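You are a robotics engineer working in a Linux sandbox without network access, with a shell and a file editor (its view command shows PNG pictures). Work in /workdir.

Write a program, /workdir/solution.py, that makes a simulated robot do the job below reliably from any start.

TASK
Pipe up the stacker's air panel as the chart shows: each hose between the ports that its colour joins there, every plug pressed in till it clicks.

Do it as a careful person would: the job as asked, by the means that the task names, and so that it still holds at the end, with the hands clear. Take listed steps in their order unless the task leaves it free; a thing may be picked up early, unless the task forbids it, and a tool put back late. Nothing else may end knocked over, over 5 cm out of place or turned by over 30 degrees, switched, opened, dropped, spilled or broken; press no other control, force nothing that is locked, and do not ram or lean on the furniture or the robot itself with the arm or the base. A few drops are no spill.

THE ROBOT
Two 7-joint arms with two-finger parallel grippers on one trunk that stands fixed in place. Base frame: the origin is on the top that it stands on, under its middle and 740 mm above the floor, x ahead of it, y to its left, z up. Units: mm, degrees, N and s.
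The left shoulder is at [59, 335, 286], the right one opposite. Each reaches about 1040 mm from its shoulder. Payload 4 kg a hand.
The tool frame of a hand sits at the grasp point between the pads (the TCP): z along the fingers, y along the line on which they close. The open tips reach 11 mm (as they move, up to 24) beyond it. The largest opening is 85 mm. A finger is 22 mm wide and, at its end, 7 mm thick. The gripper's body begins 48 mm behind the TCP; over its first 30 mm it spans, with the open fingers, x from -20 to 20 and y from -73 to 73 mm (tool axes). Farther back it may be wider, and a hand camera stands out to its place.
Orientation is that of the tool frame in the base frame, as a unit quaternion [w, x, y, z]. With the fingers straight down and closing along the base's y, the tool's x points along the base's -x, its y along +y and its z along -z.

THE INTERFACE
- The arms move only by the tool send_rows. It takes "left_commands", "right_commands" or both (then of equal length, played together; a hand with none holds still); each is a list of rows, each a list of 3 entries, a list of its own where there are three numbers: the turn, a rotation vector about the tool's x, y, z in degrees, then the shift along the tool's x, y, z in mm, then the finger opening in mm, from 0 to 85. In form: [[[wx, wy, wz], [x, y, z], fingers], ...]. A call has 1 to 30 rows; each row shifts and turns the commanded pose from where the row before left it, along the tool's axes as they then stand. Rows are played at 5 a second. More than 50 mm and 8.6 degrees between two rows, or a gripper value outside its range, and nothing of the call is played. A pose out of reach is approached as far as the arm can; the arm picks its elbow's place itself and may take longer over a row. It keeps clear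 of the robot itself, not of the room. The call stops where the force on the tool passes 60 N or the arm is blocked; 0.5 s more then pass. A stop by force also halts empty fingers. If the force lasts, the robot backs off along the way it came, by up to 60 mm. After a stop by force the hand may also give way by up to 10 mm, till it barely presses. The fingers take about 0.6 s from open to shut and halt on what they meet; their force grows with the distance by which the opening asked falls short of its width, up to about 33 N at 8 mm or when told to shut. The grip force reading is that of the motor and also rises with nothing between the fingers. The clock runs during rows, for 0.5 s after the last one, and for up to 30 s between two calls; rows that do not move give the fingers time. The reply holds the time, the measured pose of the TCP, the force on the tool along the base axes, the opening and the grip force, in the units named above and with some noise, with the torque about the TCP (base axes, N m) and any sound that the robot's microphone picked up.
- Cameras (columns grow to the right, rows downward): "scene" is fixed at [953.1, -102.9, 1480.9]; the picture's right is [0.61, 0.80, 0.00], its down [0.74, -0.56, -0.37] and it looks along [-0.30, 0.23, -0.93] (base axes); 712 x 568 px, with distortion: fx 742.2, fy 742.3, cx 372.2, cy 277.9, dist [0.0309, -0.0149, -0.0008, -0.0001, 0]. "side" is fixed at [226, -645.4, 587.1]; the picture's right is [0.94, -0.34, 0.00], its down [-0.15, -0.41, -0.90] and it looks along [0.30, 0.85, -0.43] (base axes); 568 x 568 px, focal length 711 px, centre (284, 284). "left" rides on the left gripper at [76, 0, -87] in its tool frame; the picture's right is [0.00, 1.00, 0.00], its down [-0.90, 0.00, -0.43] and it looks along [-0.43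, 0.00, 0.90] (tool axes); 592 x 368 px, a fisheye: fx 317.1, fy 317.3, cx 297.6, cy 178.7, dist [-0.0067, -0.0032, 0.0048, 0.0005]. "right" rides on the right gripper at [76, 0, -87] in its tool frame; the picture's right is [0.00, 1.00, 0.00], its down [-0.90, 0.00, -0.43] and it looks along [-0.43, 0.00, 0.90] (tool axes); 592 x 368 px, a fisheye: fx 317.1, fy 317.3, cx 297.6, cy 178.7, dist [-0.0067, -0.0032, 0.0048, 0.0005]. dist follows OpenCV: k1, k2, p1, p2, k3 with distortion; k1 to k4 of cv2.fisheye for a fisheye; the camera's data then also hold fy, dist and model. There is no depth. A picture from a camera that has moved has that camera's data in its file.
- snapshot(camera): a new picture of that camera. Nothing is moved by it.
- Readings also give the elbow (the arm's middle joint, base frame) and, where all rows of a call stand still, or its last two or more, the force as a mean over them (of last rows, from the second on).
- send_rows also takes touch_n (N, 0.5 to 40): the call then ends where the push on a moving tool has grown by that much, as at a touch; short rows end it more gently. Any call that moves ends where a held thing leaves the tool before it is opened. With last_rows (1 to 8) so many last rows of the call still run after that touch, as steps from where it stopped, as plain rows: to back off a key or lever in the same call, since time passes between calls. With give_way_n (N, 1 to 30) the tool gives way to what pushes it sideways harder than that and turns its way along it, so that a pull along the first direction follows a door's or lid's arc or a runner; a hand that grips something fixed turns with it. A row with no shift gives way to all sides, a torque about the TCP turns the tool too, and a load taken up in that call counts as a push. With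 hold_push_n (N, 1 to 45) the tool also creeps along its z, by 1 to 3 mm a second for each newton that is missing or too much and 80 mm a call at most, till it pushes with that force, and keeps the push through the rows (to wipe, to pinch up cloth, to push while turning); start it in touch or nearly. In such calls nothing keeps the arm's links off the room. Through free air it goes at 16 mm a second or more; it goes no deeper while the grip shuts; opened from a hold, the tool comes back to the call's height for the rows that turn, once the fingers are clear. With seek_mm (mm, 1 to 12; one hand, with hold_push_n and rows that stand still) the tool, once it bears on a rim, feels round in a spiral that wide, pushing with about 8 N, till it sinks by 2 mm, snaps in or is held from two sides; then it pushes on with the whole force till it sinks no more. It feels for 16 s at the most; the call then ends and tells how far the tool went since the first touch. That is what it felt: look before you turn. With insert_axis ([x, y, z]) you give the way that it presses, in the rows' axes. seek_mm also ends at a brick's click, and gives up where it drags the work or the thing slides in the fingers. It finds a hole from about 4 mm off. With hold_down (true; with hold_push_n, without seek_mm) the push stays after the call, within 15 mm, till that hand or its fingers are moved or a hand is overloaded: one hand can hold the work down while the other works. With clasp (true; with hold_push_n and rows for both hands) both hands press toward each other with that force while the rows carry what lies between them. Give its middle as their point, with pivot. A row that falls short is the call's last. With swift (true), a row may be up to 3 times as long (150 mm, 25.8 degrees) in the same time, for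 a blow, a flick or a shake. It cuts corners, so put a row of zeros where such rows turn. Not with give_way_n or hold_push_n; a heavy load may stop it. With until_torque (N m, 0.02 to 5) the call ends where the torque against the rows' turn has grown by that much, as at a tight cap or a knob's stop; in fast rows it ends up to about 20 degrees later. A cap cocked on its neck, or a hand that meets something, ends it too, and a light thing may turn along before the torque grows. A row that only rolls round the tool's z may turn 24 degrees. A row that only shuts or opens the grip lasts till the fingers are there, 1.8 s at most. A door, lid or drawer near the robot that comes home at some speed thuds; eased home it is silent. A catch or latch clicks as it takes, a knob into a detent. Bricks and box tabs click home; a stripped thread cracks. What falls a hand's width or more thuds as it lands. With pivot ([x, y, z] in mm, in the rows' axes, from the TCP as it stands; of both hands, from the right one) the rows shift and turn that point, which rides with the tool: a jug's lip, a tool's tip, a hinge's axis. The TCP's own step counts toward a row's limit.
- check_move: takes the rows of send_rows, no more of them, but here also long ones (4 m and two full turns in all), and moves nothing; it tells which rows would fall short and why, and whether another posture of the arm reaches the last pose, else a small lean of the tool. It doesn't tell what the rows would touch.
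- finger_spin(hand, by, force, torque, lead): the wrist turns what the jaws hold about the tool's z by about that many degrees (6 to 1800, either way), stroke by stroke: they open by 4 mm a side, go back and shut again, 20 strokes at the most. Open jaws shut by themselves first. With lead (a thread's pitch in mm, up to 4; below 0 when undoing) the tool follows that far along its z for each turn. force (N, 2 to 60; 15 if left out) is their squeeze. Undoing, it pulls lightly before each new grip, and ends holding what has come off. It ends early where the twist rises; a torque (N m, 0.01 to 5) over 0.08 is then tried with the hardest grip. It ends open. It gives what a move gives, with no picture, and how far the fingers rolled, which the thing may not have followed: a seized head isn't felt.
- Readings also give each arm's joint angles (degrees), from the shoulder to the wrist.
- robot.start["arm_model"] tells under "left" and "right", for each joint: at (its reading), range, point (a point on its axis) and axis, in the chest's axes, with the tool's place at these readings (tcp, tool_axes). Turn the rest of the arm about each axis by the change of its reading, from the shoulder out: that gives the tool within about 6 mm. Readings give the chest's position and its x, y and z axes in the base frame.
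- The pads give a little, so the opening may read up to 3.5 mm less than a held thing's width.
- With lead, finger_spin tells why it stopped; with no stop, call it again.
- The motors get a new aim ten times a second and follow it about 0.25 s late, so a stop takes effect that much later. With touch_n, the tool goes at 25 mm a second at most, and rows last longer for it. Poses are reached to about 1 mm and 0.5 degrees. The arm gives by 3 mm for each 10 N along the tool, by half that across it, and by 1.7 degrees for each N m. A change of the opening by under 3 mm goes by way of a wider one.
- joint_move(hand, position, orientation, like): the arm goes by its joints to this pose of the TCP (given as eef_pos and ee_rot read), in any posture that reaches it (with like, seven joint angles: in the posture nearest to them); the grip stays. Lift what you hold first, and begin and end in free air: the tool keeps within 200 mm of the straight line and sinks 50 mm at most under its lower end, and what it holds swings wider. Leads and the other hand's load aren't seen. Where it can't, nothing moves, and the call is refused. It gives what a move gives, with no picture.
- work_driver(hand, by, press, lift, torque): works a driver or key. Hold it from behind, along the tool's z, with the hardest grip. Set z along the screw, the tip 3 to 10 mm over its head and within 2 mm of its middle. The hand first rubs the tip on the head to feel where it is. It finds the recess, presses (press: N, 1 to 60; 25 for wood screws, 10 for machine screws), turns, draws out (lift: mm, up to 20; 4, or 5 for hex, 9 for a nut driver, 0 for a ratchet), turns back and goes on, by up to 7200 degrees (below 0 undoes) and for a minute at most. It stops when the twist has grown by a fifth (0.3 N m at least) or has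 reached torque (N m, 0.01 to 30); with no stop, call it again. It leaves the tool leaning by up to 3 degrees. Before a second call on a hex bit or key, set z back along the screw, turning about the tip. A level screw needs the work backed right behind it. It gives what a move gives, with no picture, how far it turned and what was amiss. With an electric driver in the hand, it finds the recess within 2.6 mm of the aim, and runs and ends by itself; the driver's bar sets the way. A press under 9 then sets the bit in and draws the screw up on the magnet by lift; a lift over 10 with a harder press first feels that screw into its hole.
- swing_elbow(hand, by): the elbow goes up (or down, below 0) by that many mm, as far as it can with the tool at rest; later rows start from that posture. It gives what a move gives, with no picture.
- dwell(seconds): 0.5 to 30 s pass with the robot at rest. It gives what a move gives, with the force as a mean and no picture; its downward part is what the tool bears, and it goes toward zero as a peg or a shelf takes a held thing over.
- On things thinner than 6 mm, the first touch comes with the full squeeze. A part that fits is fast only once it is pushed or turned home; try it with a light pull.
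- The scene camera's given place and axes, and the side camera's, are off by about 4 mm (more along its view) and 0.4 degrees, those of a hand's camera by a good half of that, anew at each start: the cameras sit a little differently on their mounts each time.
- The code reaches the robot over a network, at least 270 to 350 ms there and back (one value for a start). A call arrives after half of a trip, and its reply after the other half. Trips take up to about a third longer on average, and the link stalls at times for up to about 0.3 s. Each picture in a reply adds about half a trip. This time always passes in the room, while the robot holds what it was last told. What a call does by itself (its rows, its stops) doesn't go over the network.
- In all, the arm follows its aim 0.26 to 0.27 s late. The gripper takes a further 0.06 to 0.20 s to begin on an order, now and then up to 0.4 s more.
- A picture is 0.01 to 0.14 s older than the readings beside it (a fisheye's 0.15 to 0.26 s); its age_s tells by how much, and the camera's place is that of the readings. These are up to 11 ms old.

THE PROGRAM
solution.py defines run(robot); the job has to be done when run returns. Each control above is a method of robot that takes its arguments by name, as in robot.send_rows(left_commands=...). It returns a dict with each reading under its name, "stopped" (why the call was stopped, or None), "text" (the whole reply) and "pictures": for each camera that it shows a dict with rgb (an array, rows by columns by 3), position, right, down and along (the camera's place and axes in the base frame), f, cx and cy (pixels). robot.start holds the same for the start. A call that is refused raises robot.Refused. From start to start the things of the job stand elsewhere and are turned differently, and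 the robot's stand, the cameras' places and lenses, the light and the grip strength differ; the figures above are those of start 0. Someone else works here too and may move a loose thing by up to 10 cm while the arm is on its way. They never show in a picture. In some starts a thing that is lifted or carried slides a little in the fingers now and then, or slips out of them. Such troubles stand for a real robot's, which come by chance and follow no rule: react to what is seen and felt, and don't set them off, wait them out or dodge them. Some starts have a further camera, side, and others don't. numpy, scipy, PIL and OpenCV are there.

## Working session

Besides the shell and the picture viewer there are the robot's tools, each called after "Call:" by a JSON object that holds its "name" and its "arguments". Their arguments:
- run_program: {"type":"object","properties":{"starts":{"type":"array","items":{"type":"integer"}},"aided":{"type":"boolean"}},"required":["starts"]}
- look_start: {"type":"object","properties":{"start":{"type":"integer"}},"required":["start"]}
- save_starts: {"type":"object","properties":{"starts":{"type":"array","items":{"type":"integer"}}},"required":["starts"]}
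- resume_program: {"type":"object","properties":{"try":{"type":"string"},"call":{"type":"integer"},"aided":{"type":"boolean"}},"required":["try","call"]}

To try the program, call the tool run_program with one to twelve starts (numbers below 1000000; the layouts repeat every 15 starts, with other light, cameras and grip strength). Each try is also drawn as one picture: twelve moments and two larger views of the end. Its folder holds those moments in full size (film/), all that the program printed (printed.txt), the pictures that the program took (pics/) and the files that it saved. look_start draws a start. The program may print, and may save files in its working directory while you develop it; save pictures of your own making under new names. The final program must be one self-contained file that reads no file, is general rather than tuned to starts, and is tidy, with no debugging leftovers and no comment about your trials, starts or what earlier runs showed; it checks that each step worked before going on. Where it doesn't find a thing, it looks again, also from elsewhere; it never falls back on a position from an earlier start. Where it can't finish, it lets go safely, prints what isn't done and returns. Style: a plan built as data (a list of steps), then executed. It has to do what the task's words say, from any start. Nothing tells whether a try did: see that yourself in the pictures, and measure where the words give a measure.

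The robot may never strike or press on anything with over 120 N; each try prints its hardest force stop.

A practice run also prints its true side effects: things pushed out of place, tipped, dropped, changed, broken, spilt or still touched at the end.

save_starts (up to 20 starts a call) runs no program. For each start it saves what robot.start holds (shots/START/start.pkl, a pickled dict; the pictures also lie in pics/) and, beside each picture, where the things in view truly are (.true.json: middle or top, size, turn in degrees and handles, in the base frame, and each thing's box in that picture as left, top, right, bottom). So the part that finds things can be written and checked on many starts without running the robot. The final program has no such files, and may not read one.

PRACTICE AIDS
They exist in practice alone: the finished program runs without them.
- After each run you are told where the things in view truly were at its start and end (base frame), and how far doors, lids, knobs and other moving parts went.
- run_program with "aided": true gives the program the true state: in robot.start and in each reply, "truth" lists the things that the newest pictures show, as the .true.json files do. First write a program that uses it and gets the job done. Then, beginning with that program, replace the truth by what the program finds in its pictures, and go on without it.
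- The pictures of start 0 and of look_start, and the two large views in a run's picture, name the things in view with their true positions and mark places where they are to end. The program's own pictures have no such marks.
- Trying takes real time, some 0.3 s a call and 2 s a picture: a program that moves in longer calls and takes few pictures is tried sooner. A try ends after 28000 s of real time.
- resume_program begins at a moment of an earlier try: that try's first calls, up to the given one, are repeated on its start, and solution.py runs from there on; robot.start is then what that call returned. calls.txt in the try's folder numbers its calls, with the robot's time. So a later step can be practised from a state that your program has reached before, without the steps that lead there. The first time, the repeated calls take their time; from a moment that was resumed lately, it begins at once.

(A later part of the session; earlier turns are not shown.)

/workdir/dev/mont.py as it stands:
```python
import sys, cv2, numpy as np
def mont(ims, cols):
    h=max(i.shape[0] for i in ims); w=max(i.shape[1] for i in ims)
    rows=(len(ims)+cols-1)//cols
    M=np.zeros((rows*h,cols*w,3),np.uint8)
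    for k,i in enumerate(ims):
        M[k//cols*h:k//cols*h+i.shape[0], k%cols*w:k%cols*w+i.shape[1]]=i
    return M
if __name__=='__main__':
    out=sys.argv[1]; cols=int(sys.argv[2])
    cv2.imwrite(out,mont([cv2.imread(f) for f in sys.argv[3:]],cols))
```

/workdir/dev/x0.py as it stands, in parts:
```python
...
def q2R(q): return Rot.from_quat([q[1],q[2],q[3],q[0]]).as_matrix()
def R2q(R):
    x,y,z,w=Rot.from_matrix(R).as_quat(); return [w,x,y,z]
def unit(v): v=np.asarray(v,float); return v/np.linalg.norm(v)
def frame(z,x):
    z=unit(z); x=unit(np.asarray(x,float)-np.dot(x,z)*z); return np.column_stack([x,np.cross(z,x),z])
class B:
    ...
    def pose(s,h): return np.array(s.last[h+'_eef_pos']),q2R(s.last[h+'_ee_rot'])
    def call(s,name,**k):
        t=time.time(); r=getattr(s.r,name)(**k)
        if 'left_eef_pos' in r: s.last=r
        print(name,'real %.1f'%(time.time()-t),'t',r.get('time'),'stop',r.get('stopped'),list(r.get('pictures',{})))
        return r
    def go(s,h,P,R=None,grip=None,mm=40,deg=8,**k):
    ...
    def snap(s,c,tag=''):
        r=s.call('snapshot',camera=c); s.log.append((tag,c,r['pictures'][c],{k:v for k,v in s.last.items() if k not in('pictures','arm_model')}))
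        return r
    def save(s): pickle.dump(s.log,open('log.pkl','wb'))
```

```bash
cd /workdir; ls runs/002_start0 runs/002_start0/pics; cut -c1-330 runs/002_start0/printed.txt | grep -v '^left_\|^right_\|^chest' | head -60; cat runs/002_start0/calls.txt | cut -c1-150 | head -8
```

```text
runs/002_start0:
calls.txt
film
film.png
log.pkl
pics
printed.txt
solution.py

runs/002_start0/pics:
000_left.json
000_left.png
000_right.json
000_right.png
000_scene.json
000_scene.png
000_side.json
000_side.png
002_left.json
002_left.png
005_left.json
005_left.png
007_left.json
007_left.png
009_left.json
009_left.png
012_left.json
012_left.png
014_left.json
014_left.png
017_side.json
017_side.png
021_right.json
021_right.png
023_side.json
023_side.png
024_right.json
024_right.png
028_side.json
028_side.png
029_right.json
029_right.png
['Refused', 'start']
send_rows real 2.6 t 2.7 stop None []
   err [-0.7  1.4  0.8] 0.00 q [12.8, 29.9, 31.3, 78.4, -15.5, 75.8, -161.2] F [-1.3, 0.5, -0.1] w 85.4
time: 2.7
left joints allow a turn about the tool's z of: [360.0, -50.0]
dict_keys(['stopped', 'text', 'time', 'left_eef_pos', 'left_ee_rot', 'left_contact_force', 'left_ft_torque', 'left_grip_width', 'left_grip_force', 'left_joint angles', 'left_elbow', 'right_eef_pos', 'right_ee_rot', 'right_contact_force', 'right_ft_torque', 'right_grip_width', 'right_grip_force', 'right_joint angles', 'right_elbo
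snapshot real 1.8 t None stop None ['left']
taken
dict_keys(['stopped', 'text', 'taken', 'truth', 'pictures'])
send_rows real 1.4 t 5.5 stop None []
   err [ 0.6 -2.1 -0.8] 0.00 q [12.3, 36.7, 29.2, 89.3, -19.9, 59.2, -157.7] F [0.2, -1.1, 0.0] w 85.4
snapshot real 2.4 t None stop None ['left']
send_rows real 1.4 t 8.3 stop None []
   err [ 0.1 -0.4  0.1] 0.32 q [41.5, 58.6, 80.5, 97.2, -59.5, 78.0, -175.0] F [0.3, -0.1, -0.7] w 85.4
snapshot real 1.7 t None stop None ['left']
send_rows real 1.6 t 10.5 stop None []
   err [-0.9  0.6 -1.3] 0.71 q [20.5, 63.0, 74.4, 75.7, -59.6, 83.7, -175.6] F [0.2, -0.4, -0.5] w 85.4
snapshot real 1.7 t None stop None ['left']
send_rows real 1.4 t 12.6 stop None []
   err [-2.2 -1.2 -1.5] 83.31 q [22.0, 81.4, 105.4, 76.7, -84.7, 107.0, -175.0] F [-0.4, 0.3, 0.0] w 85.4
snapshot real 1.6 t None stop None ['left']
send_rows real 0.8 t 14.3 stop None []
   err [ 76.  107.8  -1.3] 82.18 q [21.6, 83.6, 109.1, 77.3, -87.6, 110.1, -175.6] F [-0.3, 0.7, 0.1] w 85.4
snapshot real 1.6 t None stop None ['left']
send_rows real 2.7 t 18.6 stop None []
   err [-3.4 -0.2  0.9] 0.28 q [77.5, 58.1, 104.3, 72.4, -61.9, 111.0, -175.4] F [-0.2, -0.3, 0.6] w 15.7
snapshot real 1.7 t None stop None ['side']
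check_move real 0.8 t None stop None []
{'stopped': None, 'text': "right hand would fall short: row 1 (row 1: the arm would meet the robot's body; short by 548.0 mm and 0.0 degrees; another posture of the arm reaches the last pose)", 'right hand would fall short': "row 1 (row 1: the arm would meet the robot's body; short by 548.0 mm and 0.0 degrees; another posture of
joint_move real 8.1 t 31.3 stop None []
time: 31.3
snapshot real 2.4 t None stop None ['right']
send_rows real 3.3 t 35.1 stop None []
   err [ 1.1 -0.  -1.6] 0.16 q [77.1, 47.0, 84.0, 71.7, -47.1, 98.2, -94.6] F [0.3, 0.6, 0.5] w 15.7
snapshot real 1.2 t None stop None ['side']
snapshot real 1.8 t None stop None ['right']
send_rows real 1.8 t 37.8 stop None []
   err [0.3 0.6 0.4] 0.41 q [77.2, 46.8, 84.1, 71.7, -46.8, 98.2, -94.3] F [-0.3, 1.0, -0.3] w 40.7
dwell real 2.1 t 39.6 stop None []
snapshot real 1.4 t None stop None ['side']
snapshot real 2.0 t None stop None ['right']
1 2.7 s send_rows
2 3.1 s snapshot
3 5.5 s send_rows
4 5.9 s snapshot
5 8.3 s send_rows
6 8.7 s snapshot
7 10.5 s send_rows
8 10.8 s snapshot
```

```bash
cd /workdir; P=runs/002_start0/pics; python3 dev/mont.py dev/m1.png 2 $P/00{2,5,7,9}_left.png; python3 dev/mont.py dev/m2.png 3 $P/0{17,23,28}_side.png $P/0{21,24,29}_right.png; python3 -c "
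import cv2
cv2.imwrite('dev/m1.png',cv2.resize(cv2.imread('dev/m1.png'),None,fx=1.6,fy=1.6,interpolation=cv2.INTER_CUBIC))"
```

```text
(no output)
```

View /workdir/dev/m1.png

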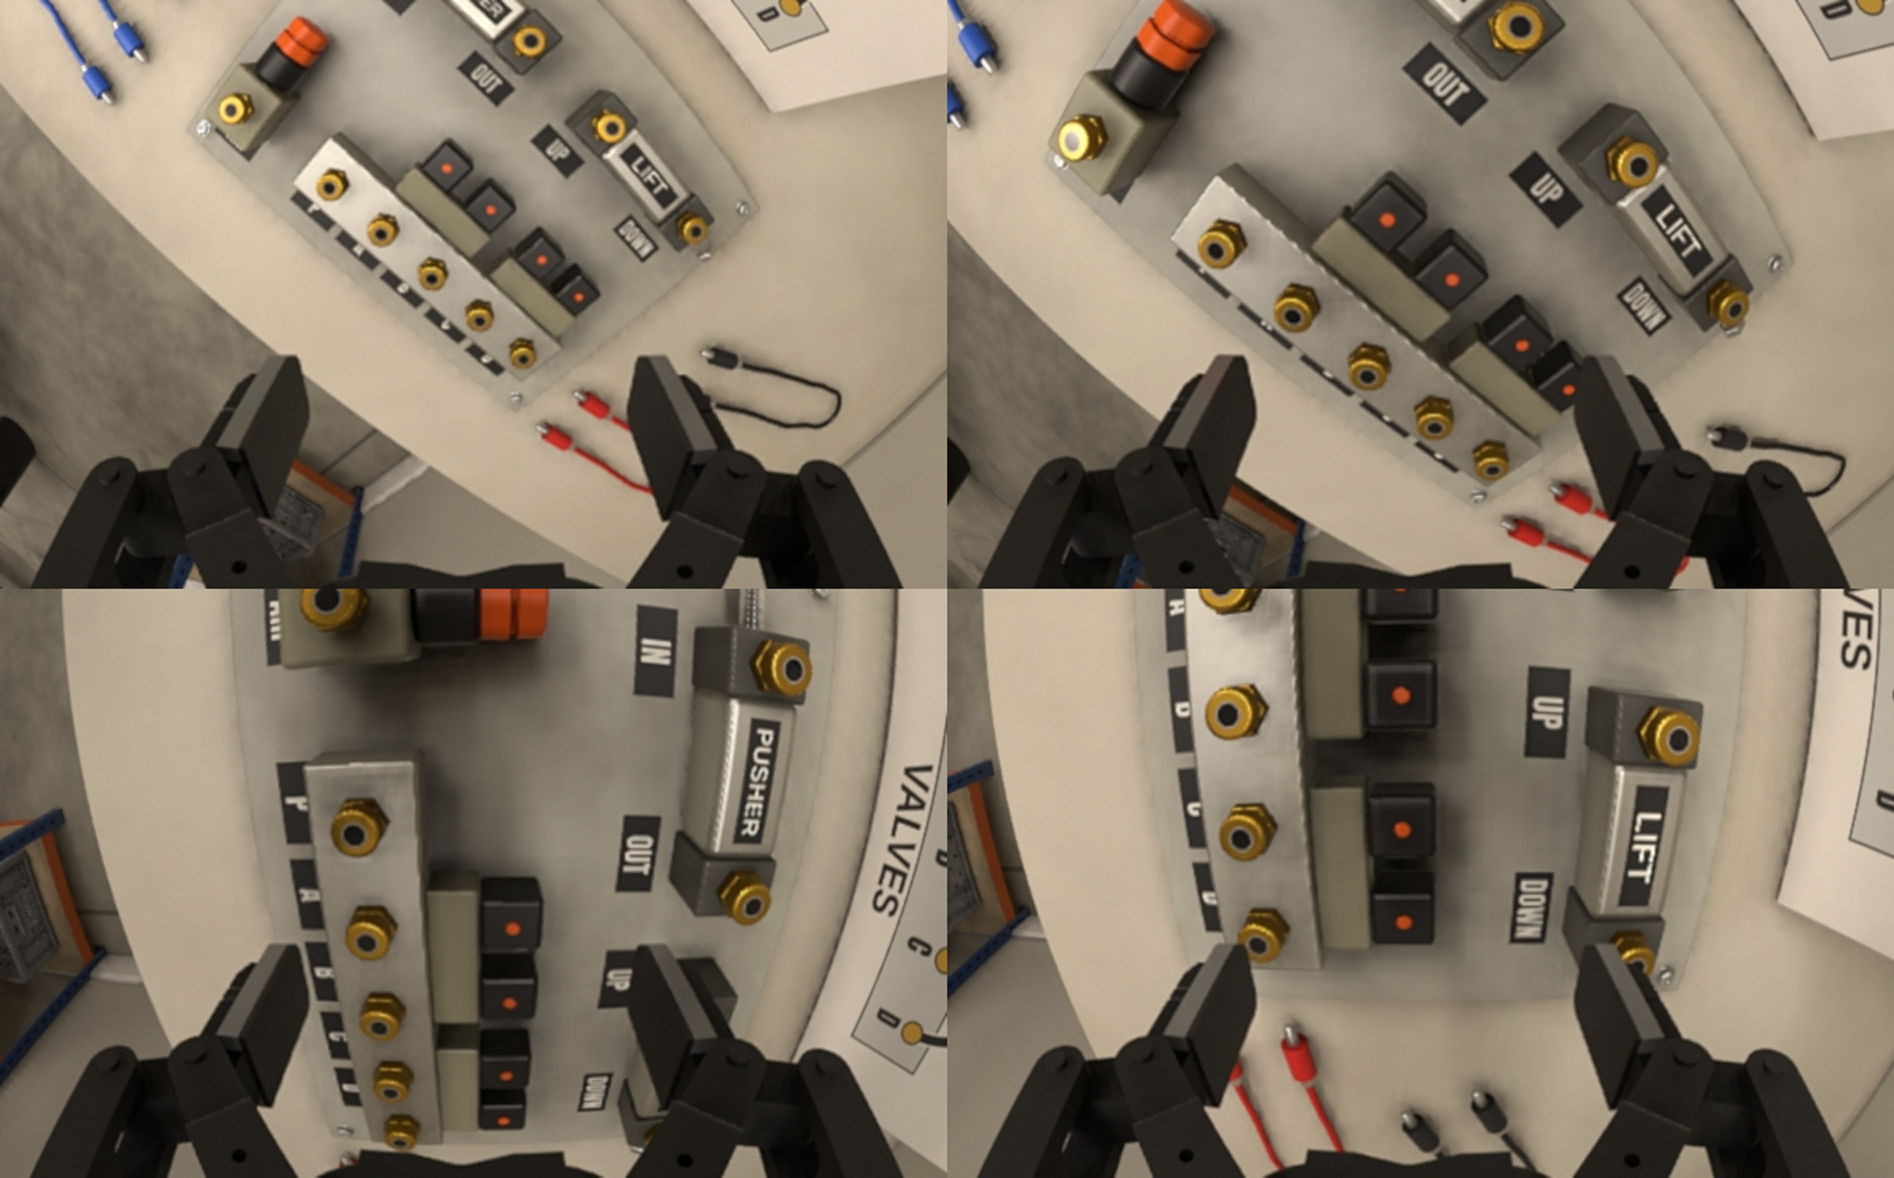

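View /workdir/dev/m2.png

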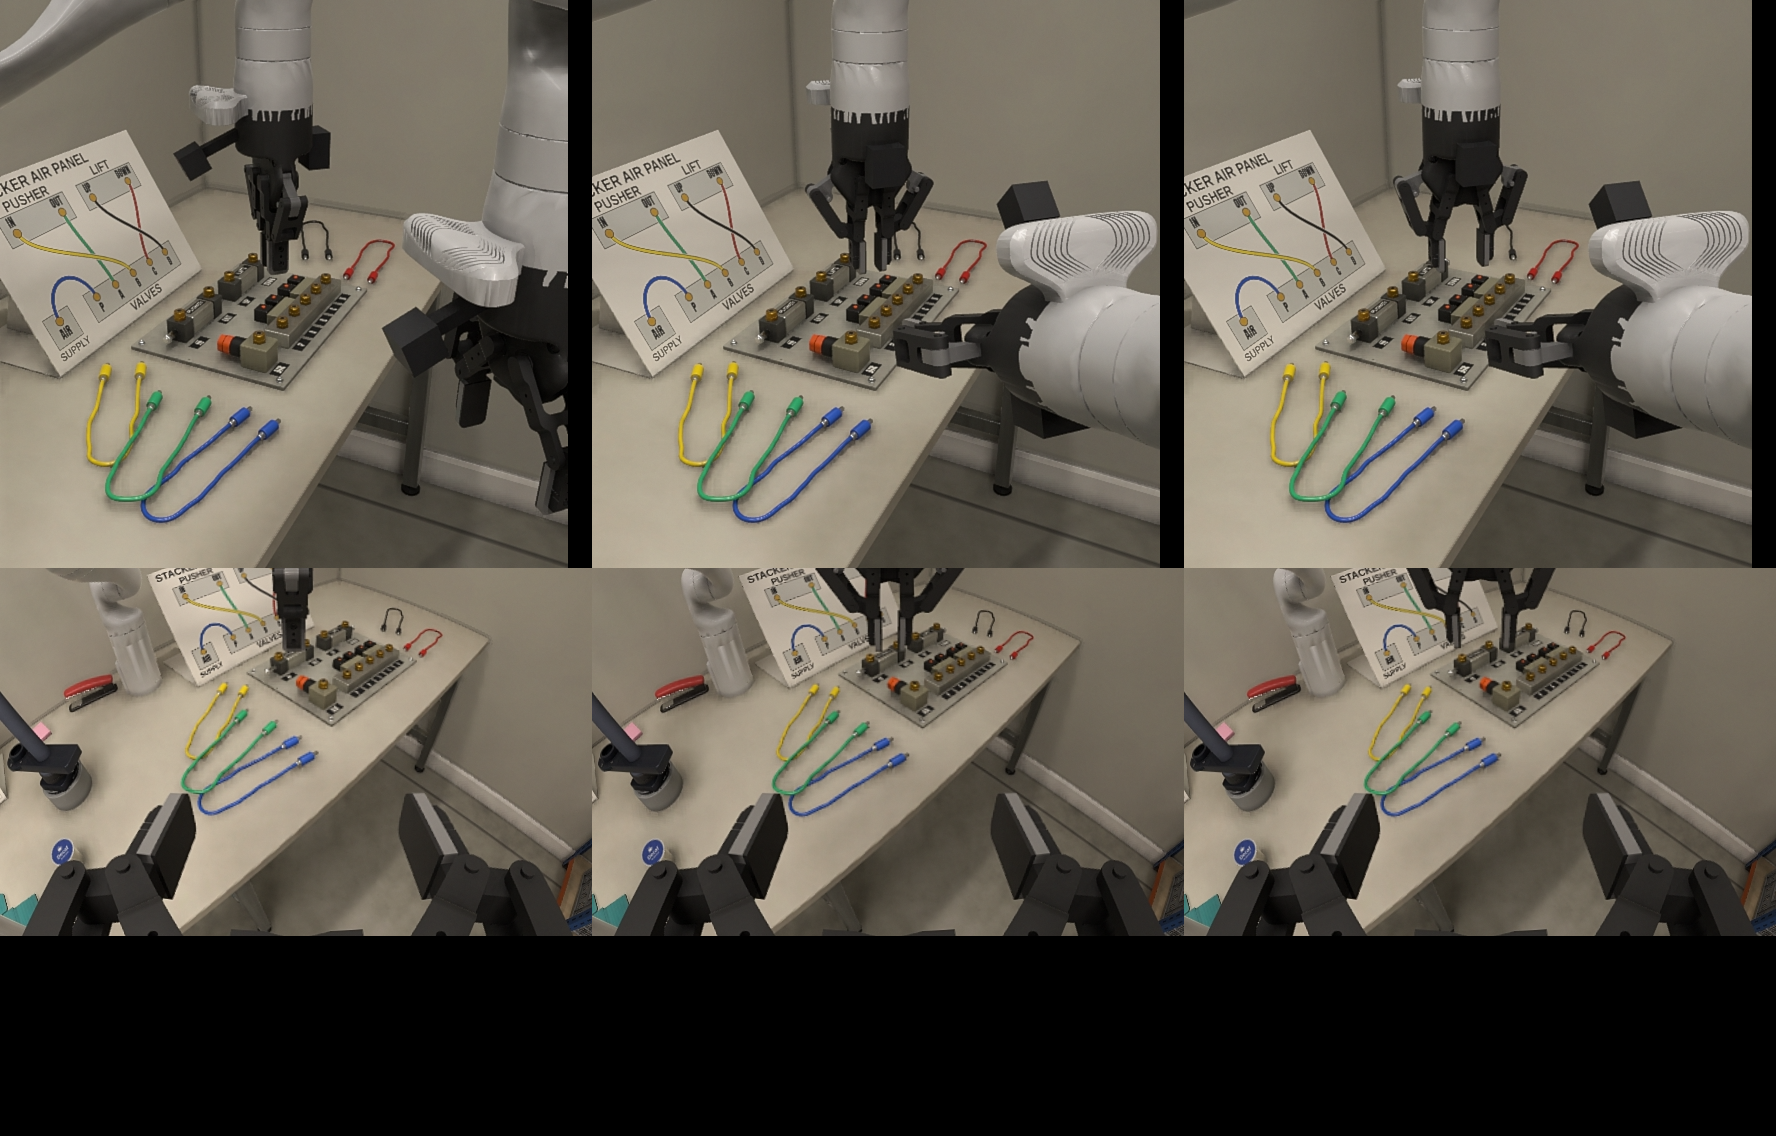

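```bash
cd /workdir; cat > dev/cam.py <<'E'
import numpy as np, cv2
class Cam:
    def __init__(s,p):
        s.rgb=p.get('rgb'); s.pos=np.array(p['position'],float)
        M=np.array([p['right'],p['down'],p['along']],float); u,_,v=np.linalg.svd(M); s.R=u@v
        s.f=np.array([p['f'],p.get('fy',p['f'])],float); s.c=np.array([p['cx'],p['cy']],float)
        s.k=np.array(p.get('dist',[0]*5),float); s.fish=p.get('model')=='fisheye'
    def _d(s,n):
        k=s.k
        r2=(n**2).sum(-1,keepdims=True); x,y=n[...,:1],n[...,1:]
        return n*(1+k[0]*r2+k[1]*r2**2+k[4]*r2**3)+np.concatenate([2*k[2]*x*y+k[3]*(r2+2*x*x),k[2]*(r2+2*y*y)+2*k[3]*x*y],-1)
    def project(s,P):
        X=(np.asarray(P,float)-s.pos)@s.R.T
        if s.fish:
            r=np.linalg.norm(X[...,:2],axis=-1,keepdims=True)+1e-9; t=np.arctan2(r,X[...,2:]); k=s.k
            return X[...,:2]/r*t*(1+k[0]*t**2+k[1]*t**4+k[2]*t**6+k[3]*t**8)*s.f+s.c
        return s._d(X[...,:2]/X[...,2:])*s.f+s.c
    def ray(s,uv):
        d=(np.asarray(uv,float)-s.c)/s.f
        if s.fish:
            td=np.linalg.norm(d,axis=-1,keepdims=True)+1e-9; t=td.copy(); k=s.k
            for _ in range(8): t=td/(1+k[0]*t**2+k[1]*t**4+k[2]*t**6+k[3]*t**8)
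            X=np.concatenate([d/td*np.sin(t),np.cos(t)],-1)
        else:
            n=d.copy()
            for _ in range(8): n=n+d-s._d(n)
            X=np.concatenate([n,np.ones_like(n[...,:1])],-1); X/=np.linalg.norm(X,axis=-1,keepdims=True)
        return X@s.R
    def plane(s,uv,z):
        r=s.ray(uv); return s.pos+r*((z-s.pos[2])/r[...,2:])
    def ortho(s,O,U,V,w,h):
        g=np.stack(np.meshgrid(np.arange(w),np.arange(h)),-1).astype(float)
        uv=s.project(np.asarray(O)+g[...,:1]*U+g[...,1:]*V).astype(np.float32)
        return cv2.remap(s.rgb,uv[...,0],uv[...,1],cv2.INTER_CUBIC)
def tri(cams,uvs):
    A=np.zeros((3,3)); b=np.zeros(3)
    for c,uv in zip(cams,uvs):
        r=c.ray(uv); M=np.eye(3)-np.outer(r,r); A+=M; b+=M@c.pos
    return np.linalg.solve(A,b)
E
cat > dev/g1.py <<'E'
import sys; sys.path.insert(0,'dev')
from cam import *; from x0 import *
L=pickle.load(open('runs/002_start0/log.pkl','rb'))
sides=[l for l in L if l[1]=='side']
out=[]
for l,ax in zip(sides,[0,1,1]):
    c=Cam(l[2]); p=np.array(l[3]['left_eef_pos']); R=q2R(l[3]['left_ee_rot'])
    S=3
    im=c.ortho(p-R[:,ax]*110-R[:,2]*240,R[:,ax]/S,R[:,2]/S,220*S,280*S)
    im=np.clip(255*(im/255.)**0.6,0,255).astype(np.uint8)
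    for a in range(-100,101,20):
        cv2.line(im,((a+110)*S,0),((a+110)*S,840),(0,255,255),1); cv2.putText(im,str(a),((a+110)*S,12),0,.4,(255,0,0))
    for a in range(-240,41,20):
        cv2.line(im,(0,(a+240)*S),(660,(a+240)*S),(0,255,255),1); cv2.putText(im,str(a),(0,(a+240)*S),0,.4,(255,0,0))
    out.append(im)
    print(R.T@(c.pos-p))
cv2.imwrite('dev/m1.png',np.hstack(out)[...,::-1])
# ports
cams=[Cam(l[2]) for l in L[:6]]
c=cams[1]
def holes(c):
    hsv=cv2.cvtColor(c.rgb,cv2.COLOR_RGB2HSV)
    m=((hsv[...,0]>12)&(hsv[...,0]<32)&(hsv[...,1]>130)).astype(np.uint8)
    m=cv2.morphologyEx(m,cv2.MORPH_CLOSE,np.ones((3,3)))
    cs,hi=cv2.findContours(m,cv2.RETR_CCOMP,cv2.CHAIN_APPROX_NONE)
    o=[]
    for k,h in zip(cs,hi[0]):
        if h[3]>=0 and cv2.contourArea(k)>25:
            M=cv2.moments(k); o.append((M['m10']/M['m00'],M['m01']/M['m00']))
    return np.array(o)
H=[holes(c) for c in cams]
for uv in H[0]:
    P=cams[0].plane(uv,48); cc=[];uu=[]
    for c,h in zip(cams,H):
        if len(h)==0: continue
        d=np.linalg.norm(c.plane(h,48)-P,axis=1)
        if d.min()<15: cc.append(c);uu.append(h[d.argmin()])
    if len(cc)>1:
        X=tri(cc,uu); print(X,len(cc),[round(float(np.linalg.norm(c.project(X)-u)),1) for c,u in zip(cc,uu)])
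E
python3 dev/g1.py
```

```text
[ 217.44 -646.65 -285.35]
[-644.58 -225.1  -290.52]
[-646.03 -220.24 -289.76]
[688.27 416.57  44.72] 4 [0.5, 1.4, 0.9, 2.5]
[657.02 384.9   43.92] 6 [1.9, 1.6, 0.4, 0.8, 2.7, 2.0]
[625.98 353.03  42.97] 6 [2.0, 1.9, 1.0, 0.4, 2.4, 2.1]
[591.06 320.55  47.24] 3 [0.8, 1.3, 0.7]
[585.02 524.86  54.12] 2 [0.0, 0.1]
[559.66 289.4   47.38] 3 [0.8, 1.2, 1.0]
[522.43 462.95  52.5 ] 5 [2.1, 1.4, 1.5, 1.3, 2.6]
[472.76 411.64  55.78] 3 [0.8, 0.7, 1.6]
```

View /workdir/dev/m1.png

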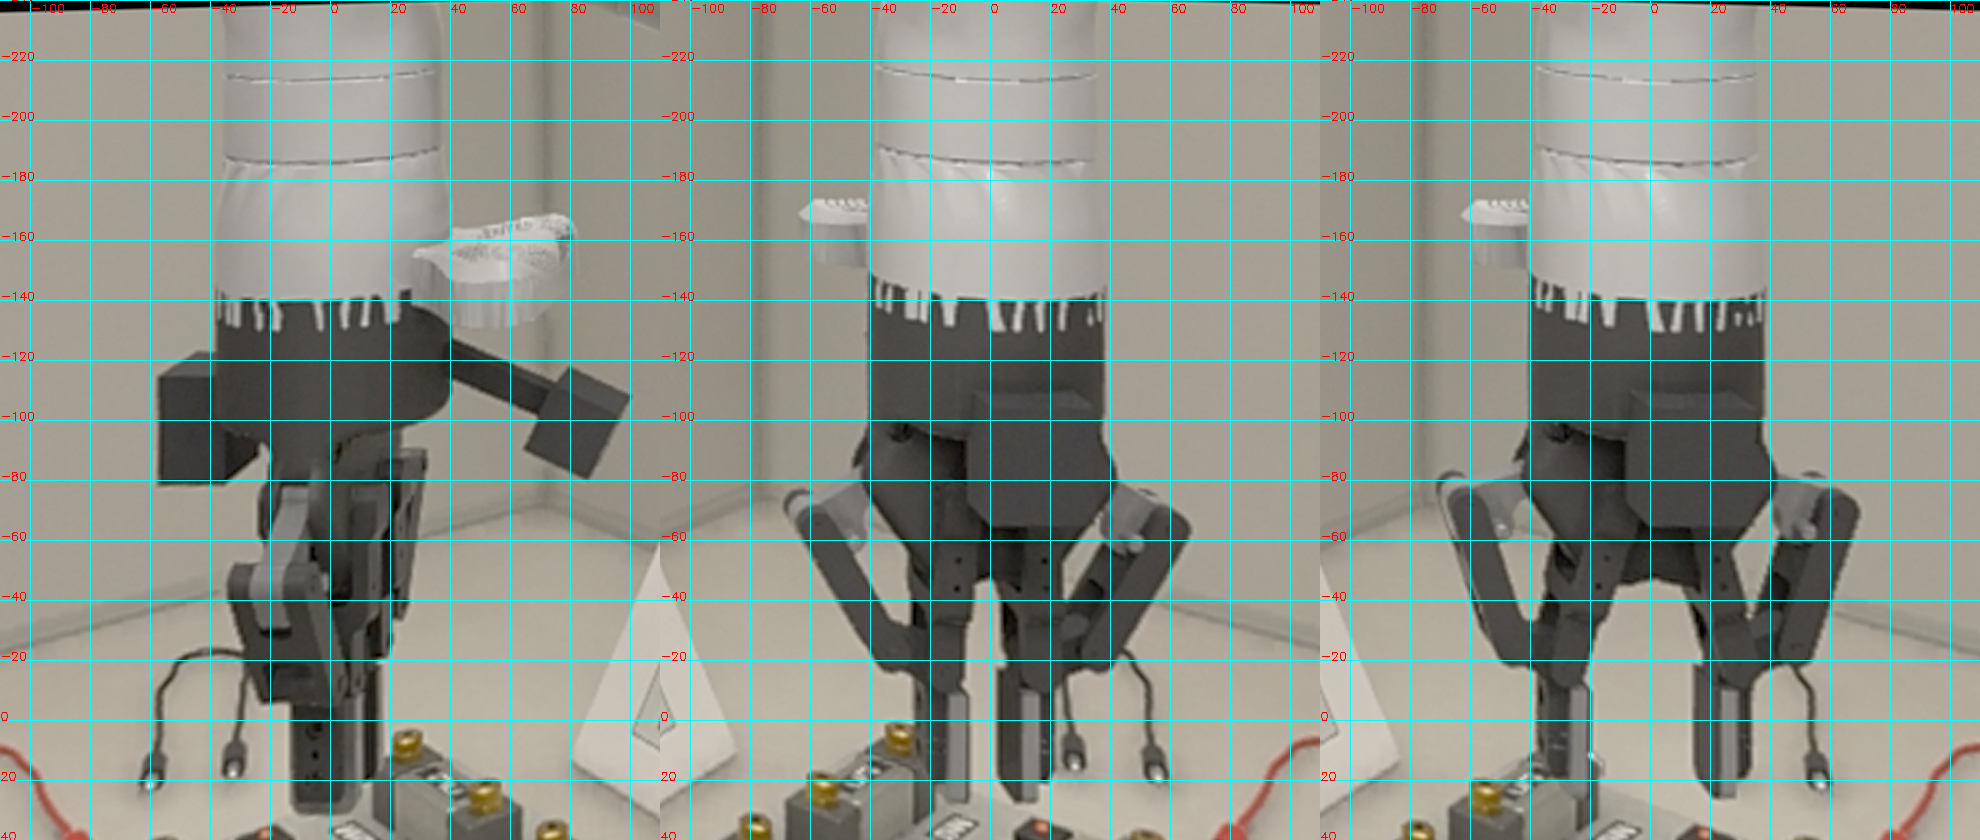

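```bash
cd /workdir; cat > dev/g2.py <<'E'
import sys; sys.path.insert(0,'dev')
from cam import *; from x0 import *
L=pickle.load(open('runs/002_start0/log.pkl','rb'))
cams=[Cam(l[2]) for l in L[:6]]
f=lambda *a:[(np.array(x)+.5)/1.6-.5 for x in a]
print(tri(cams[:3],f((235,108),(1078-947,140),(327,600-589))))
out=[]
U=unit([688.27-559.66,416.57-289.4,0]); V=np.array([U[1],-U[0],0])
for c,z in ((cams[0],5),(cams[1],33)):
    O=np.array([626,353,z])-U*220-V*220
    im=c.ortho(O,U/2.5,V/2.5,950,750)
    for a in range(-220,161,20):
        cv2.line(im,(int((a+220)*2.5),0),(int((a+220)*2.5),8),(0,255,255),1); cv2.putText(im,str(a),(int((a+220)*2.5),18),0,.4,(255,0,0))
        cv2.line(im,(0,int((a+220)*2.5)),(8,int((a+220)*2.5)),(0,255,255),1); cv2.putText(im,str(a),(8,int((a+220)*2.5)),0,.4,(255,0,0))
    out.append(im)
cv2.imwrite('dev/m1.png',np.hstack(out)[...,::-1])
E
python3 dev/g2.py
cat > dev/e2.py <<'E'
def plugs(b,col):
    r=b.r.snapshot(camera='scene')
    return [t for t in r['truth'] if t['name']==col+' hose plug']
def grasp(c,a,n,th,side,a0=-3,depth=7):
    t=np.radians(th); z=np.sin(t)*a-np.cos(t)*n; e=np.cos(t)*a+np.sin(t)*n
    P=np.array(c)+a0*a-depth*n+11*e-23.5*z
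    return P,frame(z,side*e)
def run(robot):
    b=B(robot); Z=np.array([0,0,1.]); h='right'
    a=np.array([np.cos(np.radians(36)),np.sin(np.radians(36)),0]); c=np.array([466,79,8.])
    P,R=grasp(c,a,Z,45,1)
    b.call('joint_move',hand=h,position=(P+80*Z).tolist(),orientation=R2q(R)); b.go(h,P+80*Z,R,grip=36); b.snap(h)
    b.go(h,P+20*Z,R); b.go(h,P+15*Z,R); b.snap(h)
    r=b.go(h,P,R,touch_n=5); b.go(h,P,R,grip=0); b.call('dwell',seconds=.5); print(b.last['text']); b.snap(h); b.snap('side')
    b.go(h,P+100*Z,R); b.snap(h); b.snap('side')
    port=np.array([509.5,238.5,52])
    P,R=grasp(port+Z*(23.5+25),-Z,-a,45,1)
    b.go(h,P+30*Z,R,mm=15,deg=6); b.snap(h); b.snap('side'); b.snap('scene')
    b.go(h,P-15*Z,R); b.go(h,P-20*Z,R); b.snap(h); print(plugs(b,'blue'))
    b.go(h,P-45*Z,R,touch_n=3); print(b.last['text']); b.snap(h); print(plugs(b,'blue'))
    r=b.call('send_rows',right_commands=[[[0,0,0],[0,0,0],0]]*5,hold_push_n=20,seek_mm=5,insert_axis=(R.T@-Z).tolist()); print(r['text'])
    b.snap(h); print(plugs(b,'blue'))
    p,R=b.pose(h)
    b.go(h,p,R,grip=36); b.go(h,p-R[:,2]*80,R); b.snap(h); b.snap('side'); print(plugs(b,'blue'))
    b.save()
E
cat dev/x0.py dev/e2.py > solution.py
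```

```text
[504.41 233.17  55.17]
```

View /workdir/dev/m1.png

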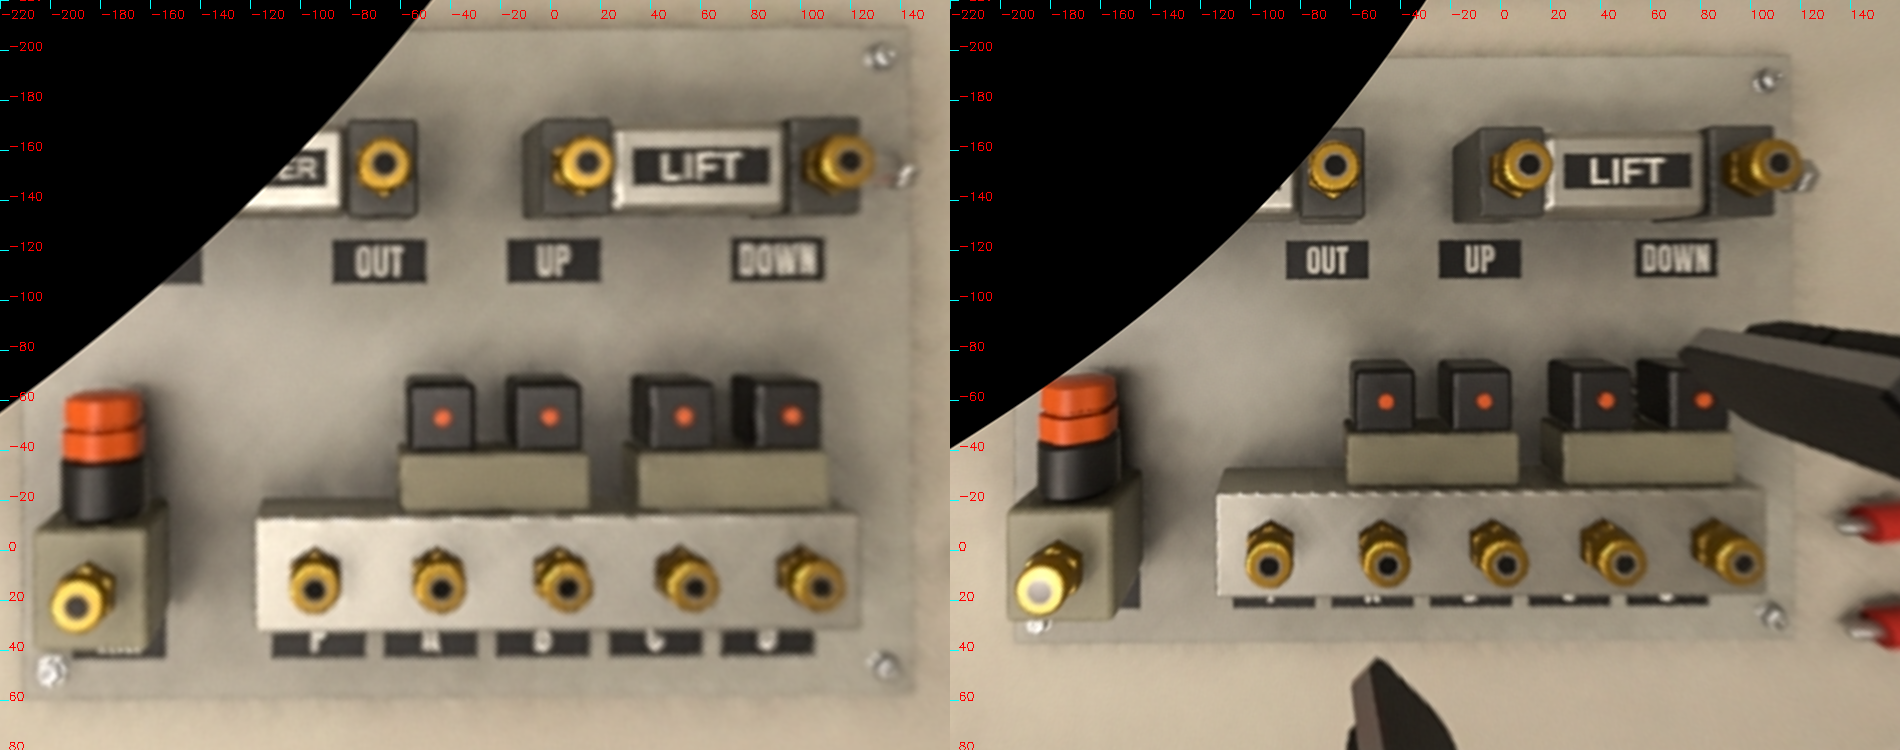

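```bash
cd /workdir; sed -i 's/\[509.5,238.5,52\]/[504.4,233.2,55]/' dev/e2.py; cat dev/x0.py dev/e2.py > solution.py
```

```text
(no output)
```

Call:
{"name": "run_program", "arguments": {"starts": [0]}}

```text
start 0: the program crashed; ended at 33 s after 22 calls; force stops 0; side effects: ap blue hose a is still touched; picture: runs/003_start0/film.png
truly, at the start (base frame, mm): blue air hose middle [358.0, 30.0, 4.0]; blue hose plug middle [466.0, 79.0, 8.0], turned 126.0 degrees; blue hose plug middle [438.0, 117.0, 8.0], turned 126.0 degrees; green air hose middle [306.0, 76.0, 9.0]; green hose plug middle [396.0, 157.0, 8.0], turned 145.0 degrees; green hose plug middle [335.0, 192.0, 9.0], turned 152.0 degrees; yellow air hose middle [275.0, 169.0, 4.0]; yellow hose plug middle [329.0, 275.0, 8.0], turned 166.0 degrees; yellow hose plug middle [278.0, 288.0, 8.0], turned 164.0 degrees; red air hose middle [853.0, 561.0, 4.0]; red hose plug middle [798.0, 456.0, 8.0], turned 141.0 degrees; red hose plug middle [761.0, 486.0, 8.0], turned 141.0 degrees; black air hose middle [778.0, 703.0, 4.0]; black hose plug middle [762.0, 585.0, 8.0], turned 161.0 degrees; black hose plug middle [717.0, 601.0, 8.0], turned 161.0 degrees; hose chart middle [289.0, 521.0, 133.0], turned 47.0 degrees
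truly, at the end (base frame, mm): blue air hose middle [559.0, 186.0, 162.0]; blue hose plug middle [504.0, 234.0, 86.0], turned -52.0 degrees; blue hose plug middle [566.0, 180.0, 24.0], turned -49.0 degrees; green air hose middle [306.0, 75.0, 7.0]; green hose plug middle [397.0, 156.0, 8.0], turned 145.0 degrees; green hose plug middle [336.0, 192.0, 9.0], turned 152.0 degrees; yellow air hose middle [275.0, 169.0, 4.0]; yellow hose plug middle [329.0, 275.0, 8.0], turned 166.0 degrees; yellow hose plug middle [278.0, 288.0, 8.0], turned 164.0 degrees; red air hose middle [853.0, 561.0, 4.0]; red hose plug middle [798.0, 456.0, 8.0], turned 141.0 degrees; red hose plug middle [761.0, 486.0, 8.0], turned 141.0 degrees; black air hose middle [778.0, 703.0, 4.0]; black hose plug middle [762.0, 585.0, 8.0], turned 161.0 degrees; black hose plug middle [717.0, 601.0, 8.0], turned 161.0 degrees; hose chart middle [289.0, 521.0, 133.0], turned 47.0 degrees
 -0.6, 0.2] w 36.4
send_rows real 1.6 t 15.1 stop None []
   err [ 0.08 -0.04  0.5 ] 0.43 q [77.9, 56.1, 37.6, 126.1, 14.5, -39.7, -45.7] F [-0.8, 1.6, 0.5] w 16.1
dwell real 1.2 t 16.5 stop None []
time: 16.5
left_eef_pos: [467.0, 564.5, 281.0]
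left_ee_rot: [0.0, 0.0, 1.0, 0.0]
left_contact_force: [0.5, 0.4, 0.0]
left_mean force: [-0.23, -0.23, 0.13]
left_ft_torque: [0.01, -0.02, 0.01]
left_grip_width: 85.4
left_grip_force: 0.1
left_joint angles: [-8.0, 25.1, 34.1, 82.8, -14.1, 76.5, -137.2]
left_elbow: [239.6, 361.8, 664.3]
right_eef_pos: [456.5, 71.9, 25.9]
right_ee_rot: [-0.119, 0.878, 0.283, 0.366]
right_contact_force: [-0.2, 0.5, 0.4]
right_mean force: [-0.12, 0.18, 0.43]
right_ft_torque: [0.0, 0.01, 0.02]
right_grip_width: 16.1
right_grip_force: 32.7
right_joint angles: [77.9, 56.1, 37.6, 126.1, 14.5, -39.7, -45.7]
right_elbow: [142.2, 12.3, 515.5]
chest position: [0.1, -0.2, 285.7]
chest axes: [[1.0, 0.0, 0.0], [0.0, 1.0, 0.0], [0.0, 0.0, 1.0]]
snapshot real 1.8 t None stop None ['right']
snapshot real 1.5 t None stop None ['side']
send_rows real 2.9 t 19.0 stop None []
   err [-1.12 -0.24  0.1 ] 0.36 q [79.9, 38.6, 39.8, 125.6, 22.7, -23.6, -45.0] F [-0.5, -1.0, -0.5] w 16.1
snapshot real 2.7 t None stop None ['right']
snapshot real 1.6 t None stop None ['side']
send_rows real 14.2 t 26.9 stop None []
   err [ 1.07  0.92 -0.14] 0.18 q [95.4, 59.5, 66.7, 96.7, 83.8, -29.3, 50.5] F [-0.2, 0.3, -0.2] w 16.1
snapshot real 3.3 t None stop None ['right']
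snapshot real 1.9 t None stop None ['side']
snapshot real 2.4 t None stop None ['scene']
send_rows real 2.9 t 29.9 stop None []
   err [-0.43 -0.08 -1.24] 0.33 q [95.0, 64.7, 65.1, 98.2, 71.9, -29.4, 58.6] F [-0.7, 0.3, -0.8] w 16.1
send_rows real 3.1 t 31.3 stop None []
   err [-0.03  0.32  1.26] 0.37 q [94.7, 64.8, 64.9, 97.9, 72.1, -29.4, 59.1] F [-0.7, -0.1, -0.9] w 16.1
snapshot real 4.0 t None stop None ['right']
Traceback (most recent call last):
  File "solution.py", line 56, in run
    b.go(h,P-15*Z,R); b.go(h,P-20*Z,R); b.snap(h); print(plugs(b,'blue'))
                                                         ~~~~~^^^^^^^^^^
  File "solution.py", line 40, in plugs
    return [t for t in r['truth'] if t['name']==col+' hose plug']
                       ~^^^^^^^^^
KeyError: 'truth'
```

Call:
{"name": "run_program", "arguments": {"starts": [0], "aided": true}}

```text
start 0: the program ran to its end; ended at 51 s after 33 calls; force stops 0; side effects: none; picture: runs/004_start0/film.png
truly, at the start (base frame, mm): blue air hose middle [358.0, 30.0, 4.0]; blue hose plug middle [466.0, 79.0, 8.0], turned 126.0 degrees; blue hose plug middle [438.0, 117.0, 8.0], turned 126.0 degrees; green air hose middle [306.0, 76.0, 9.0]; green hose plug middle [396.0, 157.0, 8.0], turned 145.0 degrees; green hose plug middle [335.0, 192.0, 9.0], turned 152.0 degrees; yellow air hose middle [275.0, 169.0, 4.0]; yellow hose plug middle [329.0, 275.0, 8.0], turned 166.0 degrees; yellow hose plug middle [278.0, 288.0, 8.0], turned 164.0 degrees; red air hose middle [853.0, 561.0, 4.0]; red hose plug middle [798.0, 456.0, 8.0], turned 141.0 degrees; red hose plug middle [761.0, 486.0, 8.0], turned 141.0 degrees; black air hose middle [778.0, 703.0, 4.0]; black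 hose plug middle [762.0, 585.0, 8.0], turned 161.0 degrees; black hose plug middle [717.0, 601.0, 8.0], turned 161.0 degrees; hose chart middle [289.0, 521.0, 133.0], turned 47.0 degrees
truly, at the end (base frame, mm): blue air hose middle [540.0, 182.0, 159.0]; blue hose plug middle [501.0, 234.0, 74.0], turned -57.0 degrees; blue hose plug middle [557.0, 177.0, 24.0], turned -55.0 degrees; green air hose middle [306.0, 76.0, 7.0]; green hose plug middle [397.0, 156.0, 8.0], turned 145.0 degrees; green hose plug middle [336.0, 192.0, 9.0], turned 152.0 degrees; yellow air hose middle [275.0, 169.0, 4.0]; yellow hose plug middle [329.0, 275.0, 8.0], turned 166.0 degrees; yellow hose plug middle [278.0, 288.0, 8.0], turned 164.0 degrees; red air hose middle [853.0, 561.0, 4.0]; red hose plug middle [798.0, 456.0, 8.0], turned 141.0 degrees; red hose plug middle [761.0, 486.0, 8.0], turned 141.0 degrees; black air hose middle [778.0, 703.0, 4.0]; black hose plug middle [762.0, 585.0, 8.0], turned 161.0 degrees; black hose plug middle [717.0, 601.0, 8.0], turned 161.0 degrees; hose chart middle [289.0, 521.0, 133.0], turned 47.0 degrees
snapshot real 2.0 t None stop None ['right']
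[{'name': 'blue hose plug', 'centre': [504.0, 234.0, 86.0], 'size': [16.0, 16.0, 47.0], 'yaw': -55.0, 'tilt': 0, 'foot_top_z': [62.0, 109.0]}, {'name': 'blue hose plug', 'centre': [561.0, 177.0, 24.0], 'size': [16.0, 16.0, 47.0], 'yaw': -51.0, 'tilt': 7, 'foot_top_z': [-1.0, 48.0]}]
send_rows real 19.5 t 44.8 stop stopped in row 5 (right hand): it sank and bears again, or is held from two sides; the commanded pose is now the measured one []
time: 44.8
left_eef_pos: [467.0, 564.6, 281.0]
left_ee_rot: [0.0, 0.0, 1.0, 0.0]
left_contact_force: [-1.3, 0.7, -1.2]
left_mean force: [0.06, 0.16, -0.04]
left_ft_torque: [0.01, -0.03, 0.02]
left_grip_width: 85.4
left_grip_force: 0.1
left_joint angles: [-8.0, 25.1, 34.1, 82.8, -14.1, 76.5, -137.2]
left_elbow: [239.6, 361.8, 664.3]
right_eef_pos: [485.6, 223.9, 84.4]
right_ee_rot: [0.386, -0.274, 0.874, 0.109]
right_contact_force: [-0.4, 0.7, 1.0]
right_mean force: [-0.03, -0.63, 7.44]
right_ft_torque: [0.02, 0.03, -0.02]
right_grip_width: 16.0
right_grip_force: 32.8
right_joint angles: [97.3, 67.7, 65.0, 99.3, 64.9, -26.1, 61.8]
right_elbow: [19.7, 61.0, 441.0]
right joints allow a turn about the tool's z of: [360.0, -70.0]
the right tool went since the first touch: [-4.4, 0.1, -12.0]
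chest position: [0.1, -0.2, 285.7]
chest axes: [[1.0, 0.0, 0.0], [0.0, 1.0, 0.0], [0.0, 0.0, 1.0]]
heard: snap
stopped in row 5 (right hand): it sank and bears again, or is held from two sides; the commanded pose is now the measured one
snapshot real 3.1 t None stop None ['right']
[{'name': 'blue hose plug', 'centre': [501.0, 234.0, 74.0], 'size': [16.0, 16.0, 47.0], 'yaw': -57.0, 'tilt': 3, 'foot_top_z': [50.0, 98.0]}, {'name': 'blue hose plug', 'centre': [557.0, 177.0, 24.0], 'size': [16.0, 16.0, 47.0], 'yaw': -55.0, 'tilt': 9, 'foot_top_z': [-1.0, 48.0]}]
send_rows real 1.8 t 47.1 stop None []
   err [0. 0. 0.] 0.00 q [97.3, 67.7, 65.0, 99.3, 64.8, -26.2, 61.8] F [-0.5, 0.0, 0.2] w 36.5
send_rows real 1.7 t 49.1 stop None []
   err [0.61 1.27 0.74] 0.00 q [103.9, 56.5, 65.3, 108.6, 69.0, -21.7, 64.7] F [0.1, -0.9, 0.0] w 36.5
snapshot real 2.0 t None stop None ['right']
snapshot real 1.2 t None stop None ['side']
[{'name': 'blue hose plug', 'centre': [501.0, 234.0, 74.0], 'size': [16.0, 16.0, 47.0], 'yaw': -57.0, 'tilt': 2, 'foot_top_z': [50.0, 98.0]}, {'name': 'blue hose plug', 'centre': [557.0, 177.0, 24.0], 'size': [16.0, 16.0, 47.0], 'yaw': -55.0, 'tilt': 9, 'foot_top_z': [-1.0, 48.0]}]
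```

```bash
cd /workdir; P=runs/004_start0/pics; ls $P/*.png | xargs -n1 basename | tr '\n' ' '; python3 dev/mont.py dev/m1.png 3 $(ls $P/*_right.png | tail -n +2); python3 dev/mont.py dev/m2.png 3 $(ls $P/*_side.png | tail -n +2)  $(ls $P/*_scene.png | tail -n 1); grep -v '^left_\|^right_\|^chest\|^time\|^snap' runs/004_start0/printed.txt | cut -c1-250 | sed -n 1,30p
```

```text
000_left.png 000_right.png 000_scene.png 000_side.png 004_right.png 008_right.png 012_right.png 014_side.png 016_right.png 017_side.png 020_right.png 021_side.png 022_scene.png 025_right.png 026_scene.png 028_right.png 029_scene.png 032_right.png 033_scene.png 036_right.png 037_side.png 038_scene.png joint_move real 6.4 t 6.5 stop None []
send_rows real 2.9 t 8.1 stop None []
   err [ 0.18  0.06 -0.5 ] 0.06 q [79.6, 42.4, 40.5, 125.9, 23.6, -27.7, -47.4] F [0.1, -0.1, 0.0] w 36.4
send_rows real 1.4 t 10.7 stop None []
   err [0.28 1.06 0.2 ] 0.12 q [78.5, 52.7, 38.8, 126.1, 17.5, -36.7, -46.6] F [-0.6, 0.1, 0.0] w 36.4
send_rows real 0.9 t 11.8 stop None []
   err [-0.62  0.16  0.1 ] 0.06 q [78.5, 53.6, 38.7, 126.2, 17.0, -37.5, -46.5] F [0.6, 0.3, 0.2] w 36.4
send_rows real 1.2 t 13.8 stop None []
   err [ 0.98 -0.24 -0.1 ] 0.06 q [77.9, 56.2, 38.1, 125.8, 15.7, -39.4, -46.4] F [0.0, 0.2, -0.5] w 36.4
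send_rows real 1.9 t 15.4 stop None []
   err [0.08 0.36 0.2 ] 0.45 q [78.4, 56.2, 38.1, 125.7, 15.0, -38.9, -46.6] F [-0.2, -0.3, 0.6] w 16.0
dwell real 1.5 t 16.8 stop None []
send_rows real 3.8 t 20.0 stop None []
   err [-0.82 -0.04 -0.6 ] 0.09 q [79.4, 38.6, 39.6, 125.6, 23.8, -23.9, -45.8] F [0.0, 0.2, -0.1] w 16.0
send_rows real 12.6 t 28.0 stop None []
   err [-0.43  0.32 -0.64] 0.27 q [95.9, 60.2, 68.0, 97.2, 82.2, -30.6, 51.7] F [-0.4, 0.7, 0.0] w 16.0
send_rows real 3.2 t 30.8 stop None []
   err [ 1.27 -0.98  0.16] 0.33 q [95.1, 65.2, 66.4, 98.3, 71.3, -30.8, 59.0] F [0.3, -0.5, -0.9] w 16.0
send_rows real 2.7 t 32.0 stop None []
   err [-0.03  0.92  1.46] 0.65 q [95.4, 65.5, 65.8, 97.6, 73.2, -29.3, 56.8] F [0.4, -0.5, 2.7] w 16.0
[{'name': 'blue hose plug', 'centre': [504.0, 234.0, 86.0], 'size': [16.0, 16.0, 47.0], 'yaw': -55.0, 'tilt': 0, 'foot_top_z': [62.0, 109.0]}, {'name': 'blue hose plug', 'centre': [561.0, 177.0, 24.0], 'size': [16.0, 16.0, 47.0], 'yaw': -51.0, 'tilt'
send_rows real 2.3 t 34.3 stop stopped in row 1 (right hand): the force on the tool changed by as much as was asked; the commanded pose now lies on the row's line, as far along as the tool got []
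   err [-0.53  0.72 26.36] 0.59 q [95.5, 65.6, 65.8, 98.0, 71.6, -29.4, 58.1] F [0.0, 1.0, 1.8] w 16.0
right joints allow a turn about the tool's z of: [360.0, -130.0]
stopped in row 1 (right hand): the force on the tool changed by as much as was asked; the commanded pose now lies on the row's line, as far along as the tool got
[{'name': 'blue hose plug', 'centre': [504.0, 234.0, 86.0], 'size': [16.0, 16.0, 47.0], 'yaw': -55.0, 'tilt': 0, 'foot_top_z': [62.0, 109.0]}, {'name': 'blue hose plug', 'centre': [561.0, 177.0, 24.0], 'size': [16.0, 16.0, 47.0], 'yaw': -51.0, 'tilt'
send_rows real 19.5 t 44.8 stop stopped in row 5 (right hand): it sank and bears again, or is held from two sides; the commanded pose is now the measured one []
right joints allow a turn about the tool's z of: [360.0, -70.0]
the right tool went since the first touch: [-4.4, 0.1, -12.0]
heard: snap
```

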